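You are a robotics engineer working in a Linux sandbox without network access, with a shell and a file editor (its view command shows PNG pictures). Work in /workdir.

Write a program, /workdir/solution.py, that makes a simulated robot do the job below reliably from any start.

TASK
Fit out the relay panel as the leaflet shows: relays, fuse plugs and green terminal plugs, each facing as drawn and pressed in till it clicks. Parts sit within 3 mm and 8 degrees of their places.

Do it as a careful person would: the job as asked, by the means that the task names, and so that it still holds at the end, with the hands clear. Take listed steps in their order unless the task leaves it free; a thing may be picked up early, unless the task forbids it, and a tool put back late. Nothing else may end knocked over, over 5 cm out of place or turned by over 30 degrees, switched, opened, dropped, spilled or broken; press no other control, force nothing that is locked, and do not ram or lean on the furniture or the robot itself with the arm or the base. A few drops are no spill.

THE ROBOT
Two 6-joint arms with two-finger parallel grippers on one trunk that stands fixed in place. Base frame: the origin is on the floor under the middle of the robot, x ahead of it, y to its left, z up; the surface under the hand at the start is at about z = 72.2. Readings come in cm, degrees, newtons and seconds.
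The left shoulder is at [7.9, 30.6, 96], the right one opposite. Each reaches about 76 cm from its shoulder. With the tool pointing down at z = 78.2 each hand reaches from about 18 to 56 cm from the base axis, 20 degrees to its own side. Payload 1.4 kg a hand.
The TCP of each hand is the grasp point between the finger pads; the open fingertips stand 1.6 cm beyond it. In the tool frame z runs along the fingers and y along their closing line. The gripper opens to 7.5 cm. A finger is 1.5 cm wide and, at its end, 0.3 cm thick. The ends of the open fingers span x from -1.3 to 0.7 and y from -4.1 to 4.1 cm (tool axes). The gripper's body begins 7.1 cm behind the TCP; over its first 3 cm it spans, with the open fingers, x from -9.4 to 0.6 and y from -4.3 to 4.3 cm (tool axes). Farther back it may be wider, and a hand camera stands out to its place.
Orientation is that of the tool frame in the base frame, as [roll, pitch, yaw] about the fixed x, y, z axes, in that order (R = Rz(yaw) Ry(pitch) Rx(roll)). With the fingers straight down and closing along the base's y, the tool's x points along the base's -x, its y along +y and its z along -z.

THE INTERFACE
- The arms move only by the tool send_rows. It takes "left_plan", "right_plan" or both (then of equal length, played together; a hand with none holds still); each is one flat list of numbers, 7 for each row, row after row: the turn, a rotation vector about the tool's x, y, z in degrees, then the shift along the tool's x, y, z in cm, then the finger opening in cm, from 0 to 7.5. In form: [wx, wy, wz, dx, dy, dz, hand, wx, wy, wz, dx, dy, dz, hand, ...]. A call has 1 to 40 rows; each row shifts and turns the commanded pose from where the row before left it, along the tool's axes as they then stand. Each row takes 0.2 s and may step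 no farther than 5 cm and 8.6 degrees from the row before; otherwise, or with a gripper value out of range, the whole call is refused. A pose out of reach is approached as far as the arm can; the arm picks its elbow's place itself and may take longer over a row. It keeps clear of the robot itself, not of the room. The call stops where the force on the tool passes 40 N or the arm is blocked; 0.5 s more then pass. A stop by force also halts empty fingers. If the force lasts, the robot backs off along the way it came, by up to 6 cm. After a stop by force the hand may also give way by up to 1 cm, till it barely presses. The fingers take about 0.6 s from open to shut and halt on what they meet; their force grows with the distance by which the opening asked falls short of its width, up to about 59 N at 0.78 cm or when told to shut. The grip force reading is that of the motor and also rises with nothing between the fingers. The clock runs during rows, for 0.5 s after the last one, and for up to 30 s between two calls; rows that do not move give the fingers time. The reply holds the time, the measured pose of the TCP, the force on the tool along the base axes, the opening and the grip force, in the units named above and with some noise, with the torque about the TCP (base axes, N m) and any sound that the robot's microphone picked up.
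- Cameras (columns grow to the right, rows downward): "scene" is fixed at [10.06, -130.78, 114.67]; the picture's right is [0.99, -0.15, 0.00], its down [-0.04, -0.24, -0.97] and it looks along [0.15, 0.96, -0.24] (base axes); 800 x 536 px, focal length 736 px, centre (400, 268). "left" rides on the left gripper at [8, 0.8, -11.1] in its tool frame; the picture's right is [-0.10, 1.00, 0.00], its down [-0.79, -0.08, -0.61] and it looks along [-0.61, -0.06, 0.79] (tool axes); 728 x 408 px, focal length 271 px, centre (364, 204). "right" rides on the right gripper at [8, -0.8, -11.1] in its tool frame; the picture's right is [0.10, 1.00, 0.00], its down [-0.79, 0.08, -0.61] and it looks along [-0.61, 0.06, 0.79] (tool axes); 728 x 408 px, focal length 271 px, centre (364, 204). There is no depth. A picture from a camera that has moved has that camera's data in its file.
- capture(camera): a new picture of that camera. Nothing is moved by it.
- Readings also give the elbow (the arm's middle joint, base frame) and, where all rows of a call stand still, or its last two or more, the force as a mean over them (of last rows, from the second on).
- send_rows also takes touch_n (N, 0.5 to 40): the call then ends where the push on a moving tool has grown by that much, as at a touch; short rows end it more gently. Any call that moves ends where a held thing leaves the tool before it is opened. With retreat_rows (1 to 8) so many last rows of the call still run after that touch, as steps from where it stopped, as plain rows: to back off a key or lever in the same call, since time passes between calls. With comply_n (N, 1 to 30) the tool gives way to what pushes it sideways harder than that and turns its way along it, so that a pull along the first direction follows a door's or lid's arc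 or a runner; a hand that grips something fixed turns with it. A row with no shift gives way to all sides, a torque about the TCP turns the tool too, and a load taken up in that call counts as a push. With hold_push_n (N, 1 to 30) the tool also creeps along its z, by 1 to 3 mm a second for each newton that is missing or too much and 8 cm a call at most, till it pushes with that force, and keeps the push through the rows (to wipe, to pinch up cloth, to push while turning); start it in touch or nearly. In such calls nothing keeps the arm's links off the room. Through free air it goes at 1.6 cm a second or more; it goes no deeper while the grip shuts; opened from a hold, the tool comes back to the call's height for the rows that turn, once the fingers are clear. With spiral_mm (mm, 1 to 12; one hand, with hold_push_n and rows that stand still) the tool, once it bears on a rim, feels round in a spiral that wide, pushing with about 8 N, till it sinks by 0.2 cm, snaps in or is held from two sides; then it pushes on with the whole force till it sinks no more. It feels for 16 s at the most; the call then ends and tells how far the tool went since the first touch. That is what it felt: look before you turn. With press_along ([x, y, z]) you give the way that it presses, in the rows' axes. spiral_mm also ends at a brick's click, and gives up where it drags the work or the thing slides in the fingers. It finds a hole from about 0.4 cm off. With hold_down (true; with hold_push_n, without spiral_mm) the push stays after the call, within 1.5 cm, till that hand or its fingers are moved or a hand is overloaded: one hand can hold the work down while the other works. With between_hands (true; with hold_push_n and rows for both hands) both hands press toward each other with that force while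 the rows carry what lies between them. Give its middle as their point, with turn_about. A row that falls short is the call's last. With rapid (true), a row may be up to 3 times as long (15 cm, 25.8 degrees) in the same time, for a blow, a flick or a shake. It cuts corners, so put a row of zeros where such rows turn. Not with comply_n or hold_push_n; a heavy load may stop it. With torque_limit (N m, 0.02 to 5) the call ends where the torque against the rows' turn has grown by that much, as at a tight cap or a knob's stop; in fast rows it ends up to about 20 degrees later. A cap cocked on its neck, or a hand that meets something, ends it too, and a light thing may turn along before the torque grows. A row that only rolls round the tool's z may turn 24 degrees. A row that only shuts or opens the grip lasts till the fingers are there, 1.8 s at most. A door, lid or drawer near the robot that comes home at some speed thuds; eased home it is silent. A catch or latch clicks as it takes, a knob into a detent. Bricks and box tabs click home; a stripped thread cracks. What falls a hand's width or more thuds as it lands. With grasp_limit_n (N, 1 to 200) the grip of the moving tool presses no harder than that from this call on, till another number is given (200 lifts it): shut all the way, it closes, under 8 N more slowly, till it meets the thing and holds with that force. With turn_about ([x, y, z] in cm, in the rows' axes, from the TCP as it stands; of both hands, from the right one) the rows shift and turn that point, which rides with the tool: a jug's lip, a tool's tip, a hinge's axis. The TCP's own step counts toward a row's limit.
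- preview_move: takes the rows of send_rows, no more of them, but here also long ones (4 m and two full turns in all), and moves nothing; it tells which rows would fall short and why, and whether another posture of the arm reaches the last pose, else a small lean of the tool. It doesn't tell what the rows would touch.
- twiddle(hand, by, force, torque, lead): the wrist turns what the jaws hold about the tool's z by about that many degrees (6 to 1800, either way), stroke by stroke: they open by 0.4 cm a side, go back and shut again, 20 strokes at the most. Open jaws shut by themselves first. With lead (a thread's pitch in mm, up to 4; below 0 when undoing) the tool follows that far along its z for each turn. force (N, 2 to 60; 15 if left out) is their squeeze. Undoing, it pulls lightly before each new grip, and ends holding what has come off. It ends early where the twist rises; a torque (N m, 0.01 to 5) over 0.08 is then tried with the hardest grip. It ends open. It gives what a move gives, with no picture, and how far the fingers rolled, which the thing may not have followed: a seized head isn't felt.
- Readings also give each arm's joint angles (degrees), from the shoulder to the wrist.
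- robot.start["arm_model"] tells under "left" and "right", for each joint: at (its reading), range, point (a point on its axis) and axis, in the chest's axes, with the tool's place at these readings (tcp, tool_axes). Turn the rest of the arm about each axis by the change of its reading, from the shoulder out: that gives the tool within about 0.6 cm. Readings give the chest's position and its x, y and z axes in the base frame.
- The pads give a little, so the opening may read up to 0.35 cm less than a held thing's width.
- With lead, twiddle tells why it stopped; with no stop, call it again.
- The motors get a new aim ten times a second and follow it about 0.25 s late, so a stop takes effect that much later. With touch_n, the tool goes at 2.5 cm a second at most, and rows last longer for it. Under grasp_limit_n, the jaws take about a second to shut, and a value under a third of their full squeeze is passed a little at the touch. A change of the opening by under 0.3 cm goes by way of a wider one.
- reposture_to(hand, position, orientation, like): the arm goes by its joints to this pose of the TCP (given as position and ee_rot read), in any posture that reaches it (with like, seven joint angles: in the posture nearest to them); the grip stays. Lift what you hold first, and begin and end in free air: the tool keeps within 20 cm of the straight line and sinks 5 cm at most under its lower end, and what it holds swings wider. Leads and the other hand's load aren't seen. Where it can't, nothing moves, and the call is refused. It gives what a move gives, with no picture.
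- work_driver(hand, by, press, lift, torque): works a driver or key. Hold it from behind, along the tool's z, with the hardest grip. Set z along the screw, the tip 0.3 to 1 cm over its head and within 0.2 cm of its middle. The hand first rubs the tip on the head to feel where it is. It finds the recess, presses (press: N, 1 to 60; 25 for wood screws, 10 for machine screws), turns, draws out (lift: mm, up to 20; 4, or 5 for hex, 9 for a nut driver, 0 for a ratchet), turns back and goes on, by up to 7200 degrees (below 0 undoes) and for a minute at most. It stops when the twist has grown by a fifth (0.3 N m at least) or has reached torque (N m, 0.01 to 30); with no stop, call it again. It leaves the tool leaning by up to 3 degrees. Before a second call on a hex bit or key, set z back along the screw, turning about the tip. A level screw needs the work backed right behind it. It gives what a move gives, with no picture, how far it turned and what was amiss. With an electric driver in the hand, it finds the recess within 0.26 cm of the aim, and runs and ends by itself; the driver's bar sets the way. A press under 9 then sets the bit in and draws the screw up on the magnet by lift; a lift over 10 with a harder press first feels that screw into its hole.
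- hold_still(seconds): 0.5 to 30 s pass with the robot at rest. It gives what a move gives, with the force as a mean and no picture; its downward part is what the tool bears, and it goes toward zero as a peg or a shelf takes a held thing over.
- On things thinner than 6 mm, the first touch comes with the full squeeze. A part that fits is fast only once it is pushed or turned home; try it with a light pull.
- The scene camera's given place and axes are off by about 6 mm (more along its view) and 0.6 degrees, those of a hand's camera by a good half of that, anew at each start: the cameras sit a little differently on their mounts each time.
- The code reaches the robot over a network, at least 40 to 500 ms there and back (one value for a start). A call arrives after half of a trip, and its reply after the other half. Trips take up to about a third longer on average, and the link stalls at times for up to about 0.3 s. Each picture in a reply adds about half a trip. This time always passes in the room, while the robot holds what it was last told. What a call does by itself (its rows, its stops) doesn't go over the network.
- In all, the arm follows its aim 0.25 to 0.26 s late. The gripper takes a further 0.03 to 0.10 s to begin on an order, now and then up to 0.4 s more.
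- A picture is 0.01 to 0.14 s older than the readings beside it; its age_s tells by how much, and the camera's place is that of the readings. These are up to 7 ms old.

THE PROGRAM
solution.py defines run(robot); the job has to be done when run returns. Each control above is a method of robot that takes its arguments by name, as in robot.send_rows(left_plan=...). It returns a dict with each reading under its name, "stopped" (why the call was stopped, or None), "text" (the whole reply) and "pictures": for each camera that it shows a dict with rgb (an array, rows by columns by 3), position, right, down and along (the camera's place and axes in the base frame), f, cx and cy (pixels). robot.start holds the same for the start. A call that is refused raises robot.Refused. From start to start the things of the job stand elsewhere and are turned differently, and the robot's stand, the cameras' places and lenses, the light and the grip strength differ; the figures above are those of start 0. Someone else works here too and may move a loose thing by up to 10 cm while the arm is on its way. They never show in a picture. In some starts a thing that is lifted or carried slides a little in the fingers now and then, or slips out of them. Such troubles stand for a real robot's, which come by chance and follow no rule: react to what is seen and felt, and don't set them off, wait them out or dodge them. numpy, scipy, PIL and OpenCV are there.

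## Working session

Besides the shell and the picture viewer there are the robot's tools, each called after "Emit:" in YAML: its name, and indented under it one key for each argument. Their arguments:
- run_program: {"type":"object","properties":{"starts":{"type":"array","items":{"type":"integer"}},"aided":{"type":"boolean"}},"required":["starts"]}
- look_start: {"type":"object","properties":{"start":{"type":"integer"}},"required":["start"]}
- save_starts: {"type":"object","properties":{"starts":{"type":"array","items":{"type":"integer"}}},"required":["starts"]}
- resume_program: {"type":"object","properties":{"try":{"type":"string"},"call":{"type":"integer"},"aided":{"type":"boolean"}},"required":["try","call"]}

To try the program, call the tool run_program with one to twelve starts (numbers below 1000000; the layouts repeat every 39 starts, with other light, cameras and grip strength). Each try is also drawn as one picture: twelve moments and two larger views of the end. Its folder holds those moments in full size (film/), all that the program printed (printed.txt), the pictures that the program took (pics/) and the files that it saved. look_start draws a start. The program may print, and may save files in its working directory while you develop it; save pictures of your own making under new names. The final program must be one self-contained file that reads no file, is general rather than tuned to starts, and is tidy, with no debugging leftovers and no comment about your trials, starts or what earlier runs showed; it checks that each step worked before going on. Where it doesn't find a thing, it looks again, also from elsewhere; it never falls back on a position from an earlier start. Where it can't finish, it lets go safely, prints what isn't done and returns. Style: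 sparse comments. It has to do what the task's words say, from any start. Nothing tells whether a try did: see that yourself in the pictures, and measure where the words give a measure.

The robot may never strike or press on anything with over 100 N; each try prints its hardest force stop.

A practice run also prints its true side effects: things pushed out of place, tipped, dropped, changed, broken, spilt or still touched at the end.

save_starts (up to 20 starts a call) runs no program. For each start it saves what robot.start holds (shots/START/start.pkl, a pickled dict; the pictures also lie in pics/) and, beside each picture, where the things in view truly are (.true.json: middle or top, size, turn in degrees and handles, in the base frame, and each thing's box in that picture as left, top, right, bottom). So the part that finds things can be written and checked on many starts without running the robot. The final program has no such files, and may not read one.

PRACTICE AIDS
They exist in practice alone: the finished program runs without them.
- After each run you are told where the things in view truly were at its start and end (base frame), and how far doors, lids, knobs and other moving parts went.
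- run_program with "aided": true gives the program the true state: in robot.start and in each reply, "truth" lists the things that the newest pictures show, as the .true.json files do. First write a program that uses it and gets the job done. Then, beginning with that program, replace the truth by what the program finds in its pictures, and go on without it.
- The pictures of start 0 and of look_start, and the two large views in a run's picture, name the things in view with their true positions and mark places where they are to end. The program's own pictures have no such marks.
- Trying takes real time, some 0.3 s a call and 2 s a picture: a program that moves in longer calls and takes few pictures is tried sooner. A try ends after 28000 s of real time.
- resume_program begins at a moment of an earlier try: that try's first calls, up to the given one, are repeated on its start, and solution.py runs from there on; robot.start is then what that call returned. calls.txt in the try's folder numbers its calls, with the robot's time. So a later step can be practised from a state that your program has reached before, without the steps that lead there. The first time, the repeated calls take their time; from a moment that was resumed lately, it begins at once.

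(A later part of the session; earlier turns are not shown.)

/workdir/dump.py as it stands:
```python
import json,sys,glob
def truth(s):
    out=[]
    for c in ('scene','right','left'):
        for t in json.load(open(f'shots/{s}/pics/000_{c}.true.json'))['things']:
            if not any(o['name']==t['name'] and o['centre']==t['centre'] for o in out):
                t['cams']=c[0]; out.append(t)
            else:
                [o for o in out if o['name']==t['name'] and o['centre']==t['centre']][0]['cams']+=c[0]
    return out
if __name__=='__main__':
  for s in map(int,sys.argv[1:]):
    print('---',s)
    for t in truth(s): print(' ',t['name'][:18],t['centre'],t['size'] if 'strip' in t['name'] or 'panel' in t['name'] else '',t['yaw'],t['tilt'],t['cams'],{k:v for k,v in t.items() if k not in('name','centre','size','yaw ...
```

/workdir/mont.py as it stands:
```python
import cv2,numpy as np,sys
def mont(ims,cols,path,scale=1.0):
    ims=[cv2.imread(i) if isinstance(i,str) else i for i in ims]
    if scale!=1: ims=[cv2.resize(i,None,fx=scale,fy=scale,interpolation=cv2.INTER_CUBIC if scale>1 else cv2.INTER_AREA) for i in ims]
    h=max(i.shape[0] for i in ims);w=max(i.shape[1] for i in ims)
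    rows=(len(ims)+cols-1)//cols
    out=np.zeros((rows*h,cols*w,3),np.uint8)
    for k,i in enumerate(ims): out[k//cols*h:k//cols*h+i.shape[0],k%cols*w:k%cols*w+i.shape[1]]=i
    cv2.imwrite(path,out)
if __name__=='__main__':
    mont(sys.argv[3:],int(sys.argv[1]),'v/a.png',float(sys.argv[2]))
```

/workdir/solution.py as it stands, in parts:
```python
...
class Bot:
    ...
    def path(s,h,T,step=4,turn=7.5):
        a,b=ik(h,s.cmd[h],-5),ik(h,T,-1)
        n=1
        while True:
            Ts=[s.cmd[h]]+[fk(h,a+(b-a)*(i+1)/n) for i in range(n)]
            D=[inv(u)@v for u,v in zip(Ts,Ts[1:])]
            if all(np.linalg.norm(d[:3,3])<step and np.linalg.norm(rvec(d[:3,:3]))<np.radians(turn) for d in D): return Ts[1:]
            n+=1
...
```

View /workdir/v/a.png

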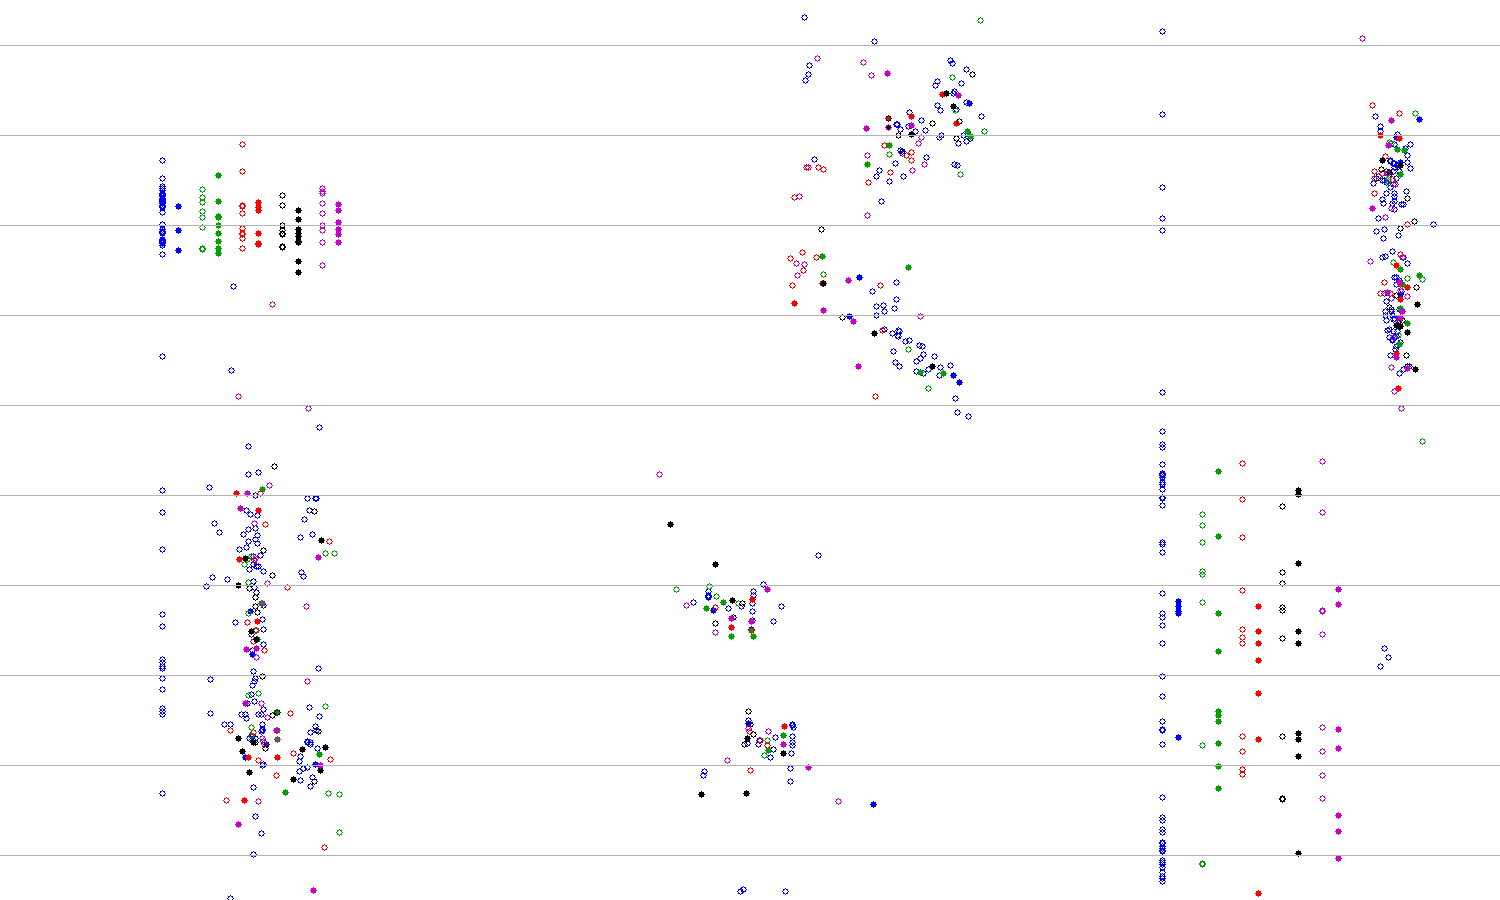

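View /workdir/shots/9/pics/000_scene.png

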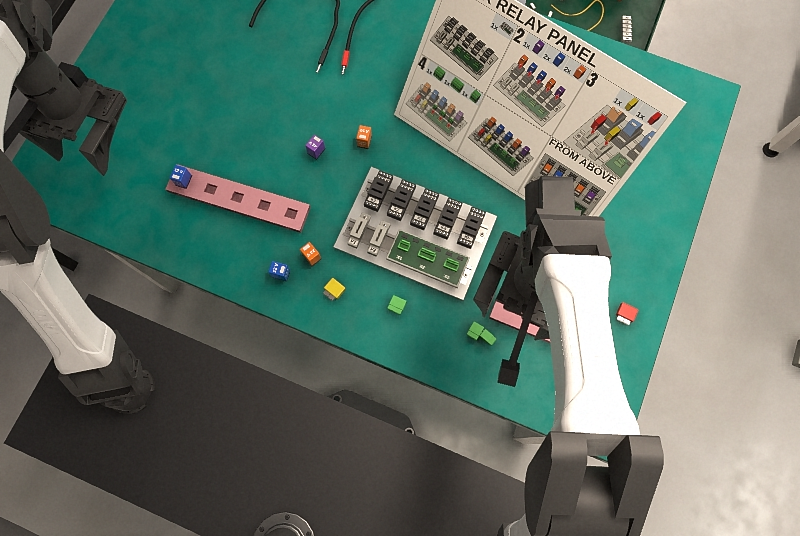

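```bash
cd /workdir && mkdir -p src && cat > src/a_geom.py <<'E'
"""Fits out the relay panel: relays, then fuse plugs, then terminal plugs. Lengths are in cm."""
from itertools import product

import cv2
import numpy as np
from scipy.spatial import cKDTree
from scipy.spatial.transform import Rotation

# ---------------------------------------------------------------- geometry

X, Y, Z = np.eye(3)


def rot(vector):
    vector = np.asarray(vector, float)
    return Rotation.from_rotvec(vector.reshape(-1, 3)).as_matrix().reshape(vector.shape + (3,))


def turn(axis, degrees):
    return rot(np.multiply.outer(np.radians(degrees), axis))


def rotvec(R):
    return Rotation.from_matrix(R[..., :3, :3]).as_rotvec()


def length(v):
    return np.linalg.norm(v, axis=-1)


def unit(v):
    return v / (length(v)[..., None] + 1e-12)


def pose(R=np.eye(3), p=(0, 0, 0)):
    R, p = np.asarray(R), np.asarray(p)
    T = np.zeros(np.broadcast_shapes(R.shape[:-2], p.shape[:-1]) + (4, 4))
    T[..., :3, :3], T[..., :3, 3], T[..., 3, 3] = R, p, 1
    return T


def inv(T):
    R = np.swapaxes(T[..., :3, :3], -1, -2)
    return pose(R, -(R @ T[..., :3, 3:])[..., 0])


def apply(T, points):
    points = np.asarray(points, float)
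    if points.ndim == 1:
        return T[..., :3, :3] @ points + T[..., :3, 3]
    return points @ np.swapaxes(T[..., :3, :3], -1, -2) + T[..., None, :3, 3]


def shifted(T, v):
    return pose(T[..., :3, :3], T[..., :3, 3] + v)


def nudged(T, twist):
    return T @ pose(rot(twist[..., :3]), twist[..., 3:])


def twist_between(A, B):
    D = inv(A) @ B
    return np.concatenate([rotvec(D), D[..., :3, 3]], -1)


def angle_between(A, B):
    return np.degrees(length(twist_between(A, B)[..., :3]))


def grid(*axes):
    return np.stack(np.meshgrid(*axes, indexing="ij"), -1).reshape(-1, len(axes)).astype(float)


def stiffness(degrees, cm):
    """Information matrix of a twist with these standard deviations."""
    return np.diag(np.r_[np.radians(degrees) * np.ones(3), cm * np.ones(3)] ** -2)


# ---------------------------------------------------------------- arm kinematics

SIDES = {"left": 1, "right": -1}
TABLE = 72.2
DOWN = np.diag([-1.0, 1, -1])
LINKS = np.array([[0, 0, 0], [2, 0, 0], [0, 0, 26.4], [24.5, 0, 6], [7.4, 0, 0], [0, 0, 0]])
AXES = np.array([Z, Y, Y, Y, Z, X])
FLANGE = pose(turn(Y, 90), (16.625, 0, -4.4))
LOWER = np.radians([-120, -60, -68, -88, -88, -118])
UPPER = np.radians([120, 118, 85, 88, 88, 118])
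MASSES = np.array([0, 1.47, 0.98, 0.47, 0.4, 0.65])
CENTRES = np.array([[0, 0, 0], [0, 0, 13], [12, 0, 5.4], [6, 0, 0], [3.5, 0, 0], [7, 0, 0]])


def link_frames(q):
    F = pose(rot(q[..., None] * AXES), LINKS)
    for j in range(1, 6):
        F[..., j, :, :] = F[..., j - 1, :, :] @ F[..., j, :, :]
    return F


def forward(q):
    return link_frames(q)[..., 5, :, :] @ FLANGE


def inverse(T):
    """Joint angles for tool poses given from the shoulder; NaN beyond reach."""
    R = T[..., :3, :3]
    w = T[..., :3, 3] - 4.4 * R[..., 0] - 16.625 * R[..., 2]
    q1 = np.arctan2(w[..., 1], w[..., 0])
    c, s = np.cos(q1)[..., None], np.sin(q1)[..., None]
    ahead, across = c * R[..., 0, :] + s * R[..., 1, :], c * R[..., 1, :] - s * R[..., 0, :]
    q5 = np.arcsin(across[..., 2].clip(-1, 1))
    q6 = np.arctan2(across[..., 0], across[..., 1])
    pitch = np.arctan2(-R[..., 2, 2], ahead[..., 2])
    a = np.hypot(w[..., 0], w[..., 1]) - 2 - 7.4 * np.cos(pitch)
    b = w[..., 2] + 7.4 * np.sin(pitch)
    upper, fore = 26.4, np.hypot(24.5, 6)
    with np.errstate(invalid="ignore"):
        bend = np.arccos((a * a + b * b - upper ** 2 - fore ** 2) / (2 * upper * fore))
    q2 = np.arctan2(a, b) - np.arctan2(fore * np.sin(bend), upper + fore * np.cos(bend))
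    q3 = bend - np.arctan2(24.5, 6)
    return np.stack([q1, q2, q3, pitch - q2 - q3, q5, q6], -1)


def leeway(q):
    """Degrees left to the nearest joint limit."""
    return np.nan_to_num(np.degrees(np.minimum(q - LOWER, UPPER - q).min(-1)), nan=-99)


def joint_axes(q):
    F = link_frames(q)
    return (F[..., :3, :3] @ AXES[..., None])[..., 0], F[..., :3, 3]


def gravity_torque(q):
    axes, origins = joint_axes(q)
    centres = (link_frames(q)[..., :3, :3] @ CENTRES[..., None])[..., 0] + origins
    beyond = np.triu(np.ones((6, 6))) * MASSES
    levers = beyond @ centres - beyond.sum(1)[:, None] * origins
    return (np.cross(levers, -0.0981 * Z) * axes).sum(-1)


def jacobian(q, T):
    """Twist of the frame T (given from the shoulder), in its own axes, for each joint."""
    axes, origins = joint_axes(q)
    R = T[..., :3, :3]
    columns = np.concatenate([axes @ R, np.cross(axes, T[..., None, :3, 3] - origins) @ R], -1)
    return np.swapaxes(columns, -1, -2)
E
cat > src/b_models.py <<'E'
# ---------------------------------------------------------------- models, built of boxes

MAT, PLATE, BLACK, HOLE, WHITE, BOARD, GREEN, BODY, METAL, PRINT = range(10)
TO_FEATURE = np.array([[0.3, 0.45, 0.15], [0.7, -0.7, 0], [0, -0.5, 0.5]], np.float32).T
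LOOKS = np.array([(25, 120, 105), (170, 165, 160), (50, 48, 48), (12, 12, 12), (225, 220, 210),
                  (45, 85, 48), (85, 175, 75)]) @ TO_FEATURE
FILM = 0.004


def box(material, x, half_x, y, half_y, z0, z1=None):
    z1 = z0 + FILM if z1 is None else z1
    return material, [[x - half_x, y - half_y, z0], [x + half_x, y + half_y, z1]]


class Shape:
    def __init__(self, boxes, step):
        self.materials = np.array([m for m, _ in boxes] + [MAT])
        self.boxes = np.array([b for _, b in boxes], float)
        self.corners = np.array([grid(*b.T) for b in self.boxes])
        points, directions = [], []
        for (low, high), axis in product(self.boxes, range(3)):
            size = high - low
            if size[axis] < 0.3:
                continue
            count = max(1, int(size[axis] / step))
            values = [(a, b) if b - a > 0.05 else ((a + b) / 2,) for a, b in zip(low, high)]
            values[axis] = low[axis] + size[axis] * (np.arange(count) + 0.5) / count
            points.append(grid(*values))
            directions += [np.eye(3)[axis]] * len(points[-1])
        self.points, self.directions = np.vstack(points), np.array(directions)

    def cast(self, origin, rays):
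        """The box that each ray meets first (-1 for none), how far on, and the axis of the face."""
        slope = (1 / np.where(rays == 0, 1e-9, rays)).astype(np.float32).T[:, :, None]
        low, high = (self.boxes - origin).astype(np.float32).transpose(1, 2, 0)[:, :, None]
        a, b = slope * low, slope * high
        entry = np.minimum(a, b)
        near = entry.max(0)
        near[(near > np.maximum(a, b).min(0)) | (near < 0)] = np.inf
        first, rows = near.argmin(1), np.arange(len(rays))
        reach = near[rows, first]
        return np.where(np.isfinite(reach), first, -1), reach, entry[:, rows, first].argmax(0)


class Kind(Shape):
    """A part. Its origin is under its body, z points to its head and -y to its front."""

    def __init__(self, name, size, foot, details):
        self.name, self.size, self.foot = name, np.array(size), foot
        self.centre = Z * size[2] / 2
        self.bounds = np.array([[-size[0] / 2, -size[1] / 2, -foot], [size[0] / 2, size[1] / 2, size[2]]])
        super().__init__(details, 0.16)


def relay_kind():
    top = 3.65
    return Kind("relay", (2.2, 2.8, top), 0.7, [
        box(BODY, 0, 1.1, 0, 1.4, 0.3, top), box(BLACK, 0, 1.1, 0, 1.4, 0, 0.3),
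        box(WHITE, 0, 0.6, -0.75, 0.33, top), box(PRINT, 0, 0.9, 0.4, 0.4, top),
        box(PRINT, 0, 0.9, -1.4, FILM, 1.2, 3.0),
        box(PRINT, 0, 0.95, -0.7, 0.1, -0.7, 0), box(PRINT, 0, 0.6, 0.7, 0.1, -0.7, 0)])


def fuse_kind():
    return Kind("fuse", (1.3, 3.0, 2.3), 0.85, [
        box(BODY, 0, 0.65, 0, 1.5, 0, 2.3), box(METAL, 0, 0.08, 0, 1.05, -0.85, 0)])


def plug_kind(ways):
    half, top = ways * 0.254, 1.75
    poles = (np.arange(ways) - (ways - 1) / 2) * 0.508
    return Kind(f"{ways} way plug", (2 * half, 1.6, top), 0.85, [
        box(BODY, 0, half, 0, 0.8, 0, top), box(BODY, 0, half - 0.05, 0.2, 0.4, -0.85, 0),
        *[box(METAL, x, 0.14, 0, 0.14, top) for x in poles],
        *[box(HOLE, x, 0.14, -0.8, FILM, 0.5, 0.79) for x in poles]])


RELAY, FUSE = relay_kind(), fuse_kind()
PLUGS = {ways: plug_kind(ways) for ways in (3, 4, 5)}
KINDS = {"orange": [RELAY], "blue": [RELAY], "purple": [RELAY], "red": [FUSE], "yellow": [FUSE],
         "green": list(PLUGS.values())}


def panel_shape():
    boxes = [box(PLATE, 0, 12.5, 0, 8.5, 0, 0.15),
             box(PLATE, 4, 6.7, -4.2, 2.9, 1.1, 1.75), box(BOARD, 4, 6.5, -4.2, 2.7, 1.75, 1.87)]
    for x in (-9, -4.5, 0, 4.5, 9):
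        boxes += [box(BLACK, x, 1.37, 4, 3.57, 0.96, 2.36), box(BLACK, x, 1.4, 4, 1.7, 2.36, 3.37),
                  box(WHITE, x, 1.02, 1.735, 0.375, 2.36),
                  box(HOLE, x, 1.05, 3.3, 0.22, 3.37), box(HOLE, x, 0.7, 4.7, 0.22, 3.37)]
    for x in (-9.2, -5.4):
        boxes += [box(PLATE, x, 0.87, -4.2, 3.17, 0.96, 2.05), box(PLATE, x, 0.9, -4.2, 1.8, 2.05, 3.1),
                  box(BLACK, x, 0.12, -4.2, 1.15, 3.1)]
    for x, ways in ((-0.6, 3), (3.7, 5), (8.3, 4)):
        boxes += [box(GREEN, x, ways * 0.254 + 0.2, -4.2, 0.61, 1.87, 2.99),
                  box(GREEN, x, ways * 0.254, -3.42, 0.08, 2.99, 3.4)]
    return Shape(boxes, 0.45)


PANEL = panel_shape()
E
cat > build.py <<'E'
import glob,sys
def source(extra=()):
    return '\n\n'.join(open(f).read().strip('\n')+'\n' for f in sorted(glob.glob('/workdir/src/*.py'))+list(extra))
if __name__=='__main__':
    s=source(sys.argv[1:]);compile(s,'solution.py','exec');open('/workdir/solution.py','w').write(s);print(s.count('\n'),'lines')
E
cat > dev/s.py <<'E'
import sys,glob,pickle,time,json
sys.path[:0]=['/workdir']
for _f in sorted(glob.glob('/workdir/src/*.py')): exec(compile(open(_f).read(),_f,'exec'))
from mont import mont
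from dump import truth
np.set_printoptions(precision=3,suppress=True,linewidth=170)
def load(name): return pickle.load(open(glob.glob(f'/workdir/runs/{name}/log.pkl')[0],'rb'))
def pics(L,tag=None): return [e for e in L if e['kind']=='pic' and (tag is None or e['tag'] in tag)]
def start(s): return pickle.load(open(f'/workdir/shots/{s}/start.pkl','rb'))
def big(rgb,k=3): return cv2.resize(np.ascontiguousarray(rgb[:,:,::-1]),None,fx=k,fy=k,interpolation=cv2.INTER_CUBIC)
def dots(im,uv,k=3,c=(0,255,255),r=1.2):
    for p in uv: cv2.circle(im,tuple(np.round((p*k-.5)*16).astype(int).tolist()),int(r*16),c,-1,16,4)
E
cat > /tmp/a.py <<'E'
import sys;sys.path[:0]=['/workdir/dev']
from s import *
import ba
Cp,x=pickle.load(open('dev/camp2.pkl','rb'));print({k:round(float(v),3) for k,v in zip(ba.keys,x)})
for h in SIDES:
  M=[]
  for s in range(39):
    r=start(s);p=r['pictures'][h];T=pose(Rotation.from_euler('xyz',r[h+'_ee_rot'],degrees=True).as_matrix(),r[h+'_position'])
    M.append(inv(T)@pose(np.array([p['right'],p['down'],p['along']]).T,p['position']))
  print(np.mean(M,0)[:3].round(4).tolist(),np.std(M,0)[:3])
q=np.radians([10,20,-10,60,20,50.]);print(np.degrees(inverse(forward(q))),gravity_torque(q))
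L=load('005*');print([(e['tag'],e['h'],e['r'][e['h']+'_width']) for e in pics(L)])
L=load('004*');print([(e['tag'][:8],e['h'][0],e['r'][e['h']+'_width']) for e in pics(L)])
mont([big(start(s)['pictures'][h]['rgb'],3)[450:1050,500:1700] for s,h in((3,'left'),(5,'right'))],1,'v/a.png')
E
python3 /tmp/a.py
```

```text
{'kbx': 1.368, 'kby': 3.568, 'kz0': 0.961, 'kz1': 2.364, 'ktx': 1.395, 'kty': 1.707, 'kz2': 3.371, 'ky': 3.988, 'kp': 4.508, 'lx': 1.023, 'ly0': 1.363, 'ly1': 2.114, 's1': 1.055, 's2': 0.702, 'sy': 0.702, 'sw': 0.223, 'f1': -9.213, 'f2': -5.402, 'fy': -4.235, 'fbx': 0.868, 'fby': 3.165, 'fz1': 2.048, 'ftx': 1.067, 'fty': 1.84, 'fz2': 3.034, 'fsx': 0.118, 'fsy': 1.15, 'cx0': -2.7, 'cx1': 10.706, 'cy': 2.913, 'cz0': 1.1, 'cz1': 1.745, 'px0': -2.498, 'px1': 10.517, 'py': 2.701, 'pz': 1.874, 'h1': -0.603, 'h2': 3.707, 'h3': 8.315, 'hy': -4.248, 'hw': 0.203, 'hd': 0.613, 'hz': 2.987, 'ly': 0.857, 'lz': 3.346, 'lw': -0.017, 'plz': 0.15}
[[-0.0974, -0.787, -0.6092, 8.0394], [0.9952, -0.077, -0.0597, 0.783], [0.0001, -0.6121, 0.7908, -11.0955]] [[0.001 0.001 0.001 0.055]
 [0.    0.001 0.001 0.019]
 [0.001 0.001 0.001 0.057]]
[[0.0973, -0.7871, -0.6091, 8.0452], [0.9953, 0.077, 0.0595, -0.7846], [0.0, -0.612, 0.7909, -11.1653]] [[0.001 0.001 0.001 0.069]
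 [0.    0.001 0.001 0.068]
 [0.001 0.001 0.001 0.038]]
[ 10.  20. -10.  60.  20.  50.] [ 0.     8.378  5.522  0.543 -0.188 -0.   ]
[('grip', 'left', 7.5), ('grip', 'left', 7.5), ('grip', 'left', 7.5), ('grip', 'left', 7.5), ('grip', 'left', 7.5), ('grip', 'left', 7.5), ('grip', 'left', 7.5), ('grip', 'left', 7.5), ('grip', 'left', 7.5), ('grip', 'left', 7.5), ('grip', 'left', 7.5), ('grip', 'left', 7.5), ('own', 'left', 7.5), ('own', 'left', 6.0), ('own', 'left', 4.5), ('own', 'left', 3.0), ('own', 'left', 1.5), ('own', 'left', 0.0), ('own', 'right', 7.5), ('own', 'right', 6.0), ('own', 'right', 4.5), ('own', 'right', 3.0), ('own', 'right', 1.5), ('own', 'right', 0.0)]
[('panel', 'r', 7.5), ('panel', 'r', 7.5), ('panel', 'r', 7.5), ('panel', 'r', 7.5), ('panel', 'r', 7.5), ('panel', 'r', 7.5), ('panel', 'r', 7.5), ('panel', 'r', 7.5), ('close', 'r', 7.5), ('close', 'r', 7.5), ('close', 'r', 7.5), ('close', 'r', 7.5), ('close', 'r', 7.5), ('close', 'r', 7.5), ('close', 'r', 7.5), ('close', 'r', 7.5), ('close', 'r', 7.5), ('close', 'r', 7.5), ('close', 'r', 7.5), ('close', 'r', 7.5), ('close', 'r', 7.5), ('close', 'r', 7.5), ('close', 'r', 7.5), ('close', 'r', 7.5), ('close', 'r', 7.5), ('close', 'r', 7.5), ('close', 'r', 7.5), ('close', 'r', 7.5), ('yellow f', 'r', 7.5), ('yellow f', 'r', 7.5), ('yellow f', 'r', 7.5), ('yellow f', 'r', 7.5), ('five way', 'r', 7.5), ('five way', 'r', 7.5), ('five way', 'r', 7.5), ('five way', 'r', 7.5), ('four way', 'r', 7.5), ('four way', 'r', 7.5), ('four way', 'r', 7.5), ('three wa', 'r', 7.5), ('three wa', 'r', 7.5), ('three wa', 'r', 7.5), ('red fuse', 'r', 7.5), ('red fuse', 'r', 7.5), ('red fuse', 'r', 7.5), ('red fuse', 'r', 7.5), ('purple r', 'r', 7.5), ('purple r', 'r', 7.5), ('purple r', 'r', 7.5), ('purple r', 'r', 7.5), ('leaflet',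 'r', 7.5), ('leaflet', 'r', 7.5), ('leaflet', 'r', 7.5), ('leaflet', 'r', 7.5), ('leaflet', 'r', 7.5), ('leaflet', 'r', 7.5), ('panel', 'l', 7.5), ('panel', 'l', 7.5), ('panel', 'l', 7.5), ('panel', 'l', 7.5), ('grip', 'l', 7.5), ('grip', 'l', 7.5), ('grip', 'l', 7.5), ('grip', 'l', 7.5), ('grip', 'l', 7.5), ('grip', 'l', 7.5), ('grip', 'l', 7.5), ('grip', 'l', 7.5), ('grip', 'l', 7.5), ('grip', 'l', 7.5), ('grip', 'l', 7.5)]
```

View /workdir/v/a.png

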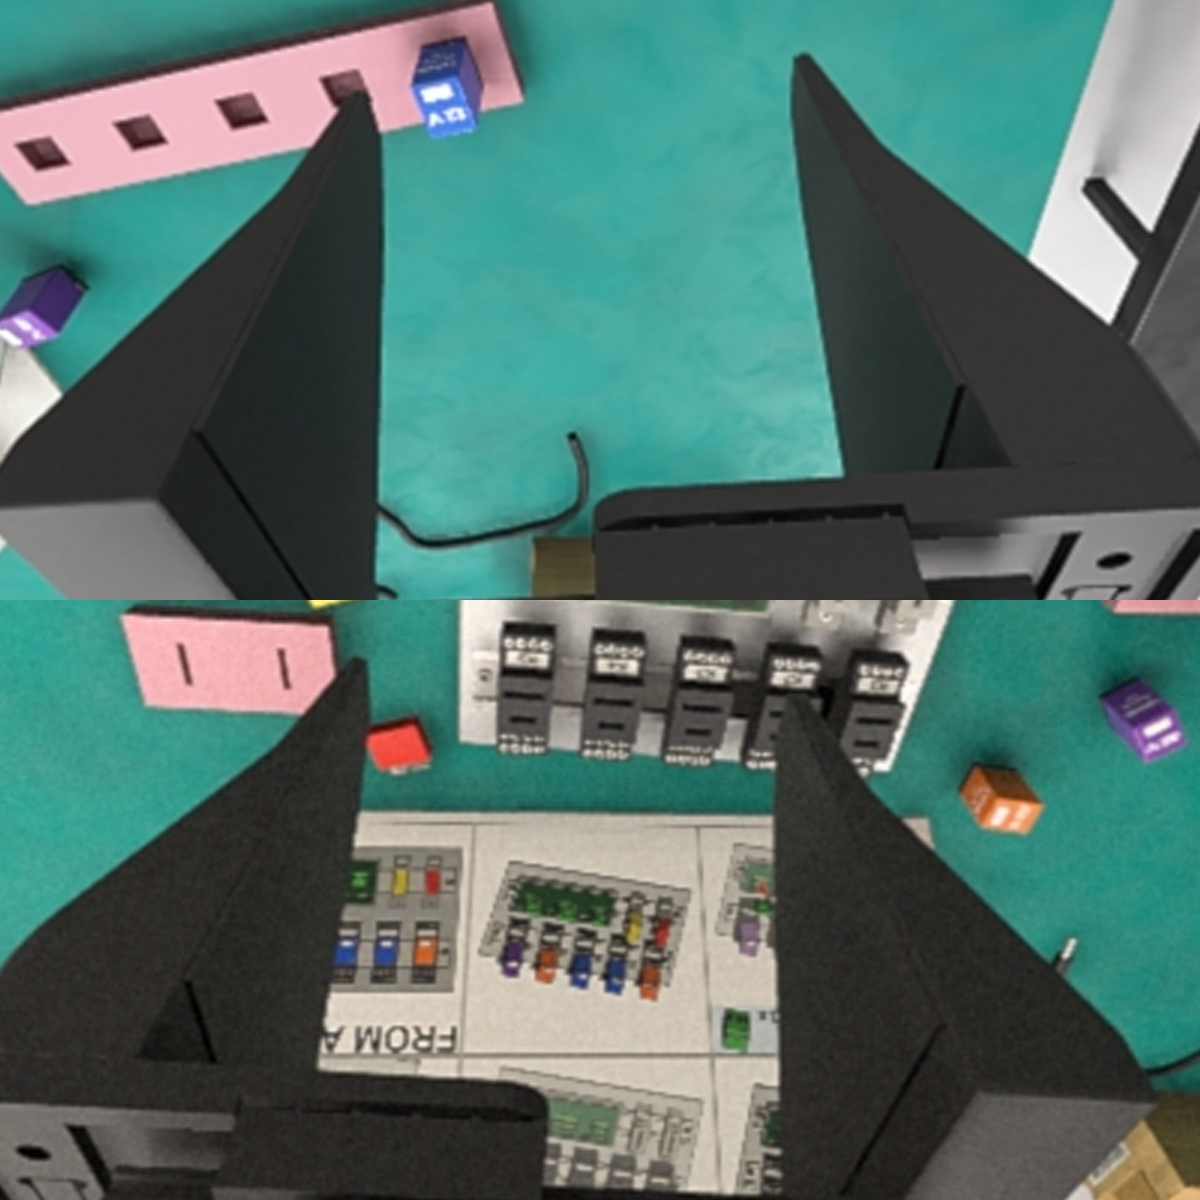

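```bash
cd /workdir && cat > src/c_vision.py <<'E'
# ---------------------------------------------------------------- pictures

# Middle hue, half its spread, and least saturation.
HUES = {"mat": (171, 25, 0.22), "orange": (27, 12, 0.45), "blue": (219, 20, 0.35), "purple": (272, 26, 0.28),
        "red": (2, 12, 0.48), "yellow": (58, 18, 0.33), "green": (118, 26, 0.24), "pink": (345, 28, 0.12)}
# The rim of a finger as its own camera sees it: x, distance outward of the pad, z.
FINGER_RIM = np.array([
    [-5.2, 0.28, -3.6], [-4.05, 0.21, -2.29], [-2.0, 0.07, 0.05], [-0.6, 0.05, 1.58], [0.5, 0.02, 1.6],
    [0.55, 0.19, 1.6], [0.6, 0.26, 1.19], [0.7, 0.45, 0.18], [0.7, 0.8, -1.45], [0.7, 1.23, -2.41],
    [0.7, 2.07, -4.4], [0.7, 2.33, -5.06]])


def nominal_mount(side):
    R = turn(Z, 5.595 * side) @ turn(Y, -37.74) @ turn(Z, 90)
    return pose(R, (8.04, 0.785 * side, -11.13))


def finger_rims(width):
    return [(FINGER_RIM + Y * width / 2) * (1, sign, 1) for sign in (1, -1)]


def ramp(x):
    return np.clip(x + 0.5, 0, 1)


def sample(image, uv, outside=0):
    u, v = np.moveaxis(np.floor(uv).astype(int), -1, 0)
    inside = (u >= 0) & (v >= 0) & (u < image.shape[1]) & (v < image.shape[0])
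    return np.where(inside, image[v * inside, u * inside], outside)


class Picture:
    def __init__(self, data, camera, mount, width):
        self.f, self.centre = data["f"], np.array([data["cx"], data["cy"]])
        self.camera, self.width = camera, width
        self.raw = np.asarray(data["rgb"], np.uint8)
        grey = self.raw[345:400, 280:450].mean((0, 1)) + 3
        self.balance = (grey.mean() / grey).astype(np.float32)
        self.clear = np.ones(self.raw.shape[:2], np.uint8)
        outlines = [np.vstack([rim, rim[-1] * (1, 1, 1.25), rim[0] + (-1.6, 0, -1.8)]) for rim in finger_rims(width)]
        outlines.append([(-5.2, -7.2, -5), (-5.2, 7.2, -5), (1, 6.4, -5.2), (1, 5, -11), (1, -5, -11), (1, -6.4, -5.2)])
        for outline in outlines:
            cv2.fillPoly(self.clear, [self.project(outline, mount).astype(np.int32)], 0)
        self.clear = cv2.erode(self.clear, np.ones((7, 7)))
        self.cache = {}

    @property
    def feature(self):
        if "feature" not in self.cache:
            self.cache["feature"] = self.raw * self.balance @ TO_FEATURE
        return self.cache["feature"]

    def share(self, colour):
        """How far each pixel has this colour, from 0 to 1."""
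        if "hsv" not in self.cache:
            smooth = cv2.GaussianBlur(self.raw * self.balance, (0, 0), 0.6)
            self.cache["hsv"] = cv2.split(cv2.cvtColor(smooth, cv2.COLOR_RGB2HSV))
        if colour not in self.cache:
            hue, saturation, value = self.cache["hsv"]
            if colour == "dark":
                share = ramp((85 - value) / 40) * ramp((0.4 - saturation) / 0.2)
            elif colour == "light":
                share = ramp((value - 85) / 40) * ramp((0.25 - saturation) / 0.1)
            else:
                middle, spread, least = HUES[colour]
                off = np.abs((hue - middle + 180) % 360 - 180)
                share = ramp((spread - off) / 10) * ramp((saturation - least) / 0.12) * ramp((saturation * value - 10) / 8)
            self.cache[colour] = share
        return self.cache[colour]

    def pixels(self, local):
        return local[..., :2] / np.maximum(local[..., 2:], 0.1) * self.f + self.centre

    def project(self, points, camera=None):
        return self.pixels(apply(inv(self.camera if camera is None else camera), points))

    def rays(self, uv, camera=None):
        camera = self.camera if camera is None else camera
        return (uv - self.centre) / self.f @ camera[:3, :2].T + camera[:3, 2]

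    def on_level(self, uv, z):
        rays = self.rays(uv)
        return self.camera[:3, 3] + rays * (z - self.camera[2, 3]) / np.minimum(rays[..., 2:], -1e-3)

    def sees(self, points):
        return sample(self.clear, self.project(points)) > 0

    def slopes(self, local, normals):
        """Pixels that points move along their normals for each cm in the camera's axes."""
        return np.c_[normals, -(normals * local[:, :2]).sum(1) / local[:, 2]] * self.f / local[:, 2:]


def normals_of(tangents):
    return unit(np.c_[tangents[:, 1], -tangents[:, 0]])


def find_edges(image, uv, normals, radius, contrast=None):
    """How far along each normal the best edge lies, and how strong it is."""
    steps = np.arange(-radius - 1.5, radius + 1.6, 0.5)
    line = (uv[:, None] + normals[:, None] * steps[:, None] - 0.5).astype(np.float32)
    aside = normals_of(normals).astype(np.float32)[:, None]
    values = sum(cv2.remap(image, line + aside * k, None, cv2.INTER_CUBIC, borderMode=cv2.BORDER_REPLICATE)
                 for k in (-1, 0, 1)).reshape(len(uv), len(steps), -1) / 3
    rise = values[:, 4:] + values[:, 3:-1] - values[:, 1:-3] - values[:, :-4]
    rise = length(rise) if contrast is None else (rise * contrast[:, None]).sum(-1)
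    middle = rise[:, 1:-1]
    peaks = middle * ((middle >= rise[:, :-2]) & (middle >= rise[:, 2:]))
    best, rows = (peaks * np.exp(-0.5 * (steps[3:-3] / radius) ** 2)).argmax(1), np.arange(len(uv))
    a, b, c = rise[rows, best], rise[rows, best + 1], rise[rows, best + 2]
    offset = steps[best + 3] + 0.25 * (a - c) / np.minimum(a - 2 * b + c, -1e-6)
    return offset.clip(-radius, radius), np.clip((peaks[rows, best] - 8) / 40, 0, 1)


def camera_terms(picture, local, normals, offset, weight):
    """Normal equations for the camera twist that brings points onto the edges found."""
    slopes = picture.slopes(local, normals)
    J = -np.c_[np.cross(local, slopes), slopes]
    return J.T @ (J * weight[:, None]), J.T @ (weight * offset)


def fit_mount(pictures, side):
    """Where the camera sits on the tool, from the outline of the fingers."""
    nominal = mount = nominal_mount(side)
    prior = stiffness(0.25, 0.2)
    knots = np.arange(len(FINGER_RIM))
    places = np.arange(0.1, knots[-1], 0.2)
    for radius in (12, 8, 5, 3, 2, 2):
        H, g = prior.copy(), -prior @ twist_between(nominal, mount)
        for picture in pictures:
            for sign, rim in zip((1, -1), finger_rims(picture.width)):
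                local, further = [apply(inv(mount), np.array([np.interp(places + d, knots, c) for c in rim.T]).T)
                                  for d in (0, 0.01)]
                uv = picture.pixels(local)
                normals = sign * normals_of(picture.pixels(further) - uv)
                value = picture.raw.max(2).astype(np.float32)
                offset, weight = find_edges(value, uv, normals, radius, np.ones((len(uv), 1)))
                terms = camera_terms(picture, local, normals, offset, weight / (1 + (3 * offset / radius) ** 2))
                H, g = H + terms[0] / len(pictures), g + terms[1] / len(pictures)
        mount = nudged(mount, np.linalg.solve(H, g))
    return mount
E
cat > /tmp/a.py <<'E'
import sys;sys.path[:0]=['/workdir/dev']
import s as S
from s import *
print(nominal_mount(1))
P=[(SIDES[h],[Picture(start(s)['pictures'][h],np.eye(4),nominal_mount(SIDES[h]),7.5)]) for s in range(39) for h in SIDES]
L=load('005*')
for h in SIDES: P.append((SIDES[h],[Picture(e['pic'],np.eye(4),nominal_mount(SIDES[h]),e['r'][h+'_width']) for e in pics(L,['own']) if e['h']==h and e['r'][h+'_width']>1]))
R0=S.FINGER_RIM.copy();n=len(R0);knots=np.arange(n);places=np.arange(.1,n-1,.2);W=np.array([np.interp(places,knots,e) for e in np.eye(n)]).T
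for it in range(4):
    H=np.eye(3*n)/.1**2;g=H@(R0-S.FINGER_RIM).ravel();D=[];res=[]
    for side,ps in P:
        M=fit_mount(ps,side);d=twist_between(nominal_mount(side),M);D.append(d)
        A=np.zeros((3*n+6,)*2);b=np.zeros(3*n+6);A[-6:,-6:]=stiffness(.25,.2);b[-6:]=-A[-6:,-6:]@d
        for p in ps:
          for sign,rim in zip((1,-1),finger_rims(p.width)):
            loc,fur=[apply(inv(M),np.array([np.interp(places+d,knots,c) for c in rim.T]).T) for d in(0,.01)]
            uv=p.pixels(loc);nn=sign*normals_of(p.pixels(fur)-uv);o,w=find_edges(p.raw.max(2).astype(np.float32),uv,nn,2,np.ones((len(uv),1)));w=w/(1+(o*1.5)**2);res.append(np.where(w>.1,o,np.nan))
            sl=p.slopes(loc,nn);Jt=sl@M[:3,:3].T*(1,sign,1);J=np.c_[(W[:,:,None]*Jt[:,None]).reshape(len(uv),-1),-np.cross(loc,sl),-sl]
            A+=J.T@(J*w[:,None]);b+=J.T@(w*o)
        K=A[:-6,-6:]@np.linalg.inv(A[-6:,-6:]);H+=A[:-6,:-6]-K@A[-6:,:-6];g+=b[:-6]-K@b[-6:]
    S.FINGER_RIM+=np.linalg.solve(H,g).reshape(n,3);D=np.array(D);D[:,:3]*=57.3
    print(D.mean(0),D.std(0),abs(D).max(0),np.nanmedian(np.abs(res)))
print(S.FINGER_RIM.round(3).tolist());print(np.nanmedian(res,0).round(2));print(D[[0,1,-2,-1]])
ims=[]
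for side,ps in P[20:24]+[(P[-1][0],P[-1][1][-2:])]:
    p=ps[0];p=Picture(dict(rgb=p.raw,f=p.f,cx=364,cy=204),np.eye(4),fit_mount(ps,side),p.width);im=(p.raw*p.balance).clip(0,255).astype(np.uint8)[:,:,::-1].copy();im[p.clear==0,2]=150;ims.append(im)
mont(ims,2,'v/a.png')
E
time python3 /tmp/a.py
```

```text
[[ -0.097  -0.787  -0.609   8.04 ]
 [  0.995  -0.077  -0.06    0.785]
 [  0.     -0.612   0.791 -11.13 ]
 [  0.      0.      0.      1.   ]]
[-0.313 -0.009  0.004 -0.014 -0.055 -0.061] [0.126 0.112 0.193 0.202 0.209 0.375] [0.531 0.433 0.807 0.488 0.589 0.844] 0.21388606084615622
[-0.043 -0.01   0.004 -0.012  0.009 -0.003] [0.142 0.104 0.183 0.2   0.205 0.366] [0.388 0.26  0.675 0.483 0.501 0.845] 0.10243018517362346
[-0.014 -0.01   0.005 -0.012  0.012  0.001] [0.14  0.105 0.184 0.2   0.205 0.367] [0.366 0.26  0.719 0.48  0.49  0.848] 0.09214473618883089
[-0.007 -0.01   0.006 -0.011  0.012  0.002] [0.141 0.103 0.186 0.199 0.212 0.368] [0.36  0.238 0.71  0.481 0.537 0.845] 0.09103975806183602
[[-5.197, 0.259, -3.605], [-3.992, 0.165, -2.346], [-1.884, 0.027, 0.036], [-0.52, 0.019, 1.561], [0.518, 0.024, 1.58], [0.602, 0.233, 1.583], [0.647, 0.293, 1.284], [0.622, 0.503, 0.184], [0.655, 0.737, -1.234], [0.654, 1.232, -2.41], [0.648, 2.109, -4.473], [0.73, 2.247, -5.075]]
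[-0.02 -0.01  0.01  0.01  0.01 -0.01 -0.03 -0.   -0.01 -0.05  0.03  0.03  0.01  0.01 -0.03 -0.05  0.03  0.04  0.01 -0.05 -0.08  0.02  0.04  0.01 -0.1  -0.09  0.02  0.08
  0.07 -0.   -0.04 -0.03 -0.    0.02  0.02  0.02 -0.02 -0.02 -0.07 -0.01  0.04 -0.   -0.01  0.    0.01 -0.   -0.01 -0.02 -0.02 -0.05 -0.    0.03  0.05  0.02 -0.04]
[[-0.128 -0.157  0.022 -0.261 -0.072  0.158]
 [ 0.103  0.018 -0.128  0.079  0.204  0.215]
 [-0.092 -0.133  0.024 -0.266 -0.055  0.141]
 [ 0.132  0.063 -0.148  0.065  0.21   0.205]]
real	0m39.951s
user	0m39.797s
sys	0m0.126s
```

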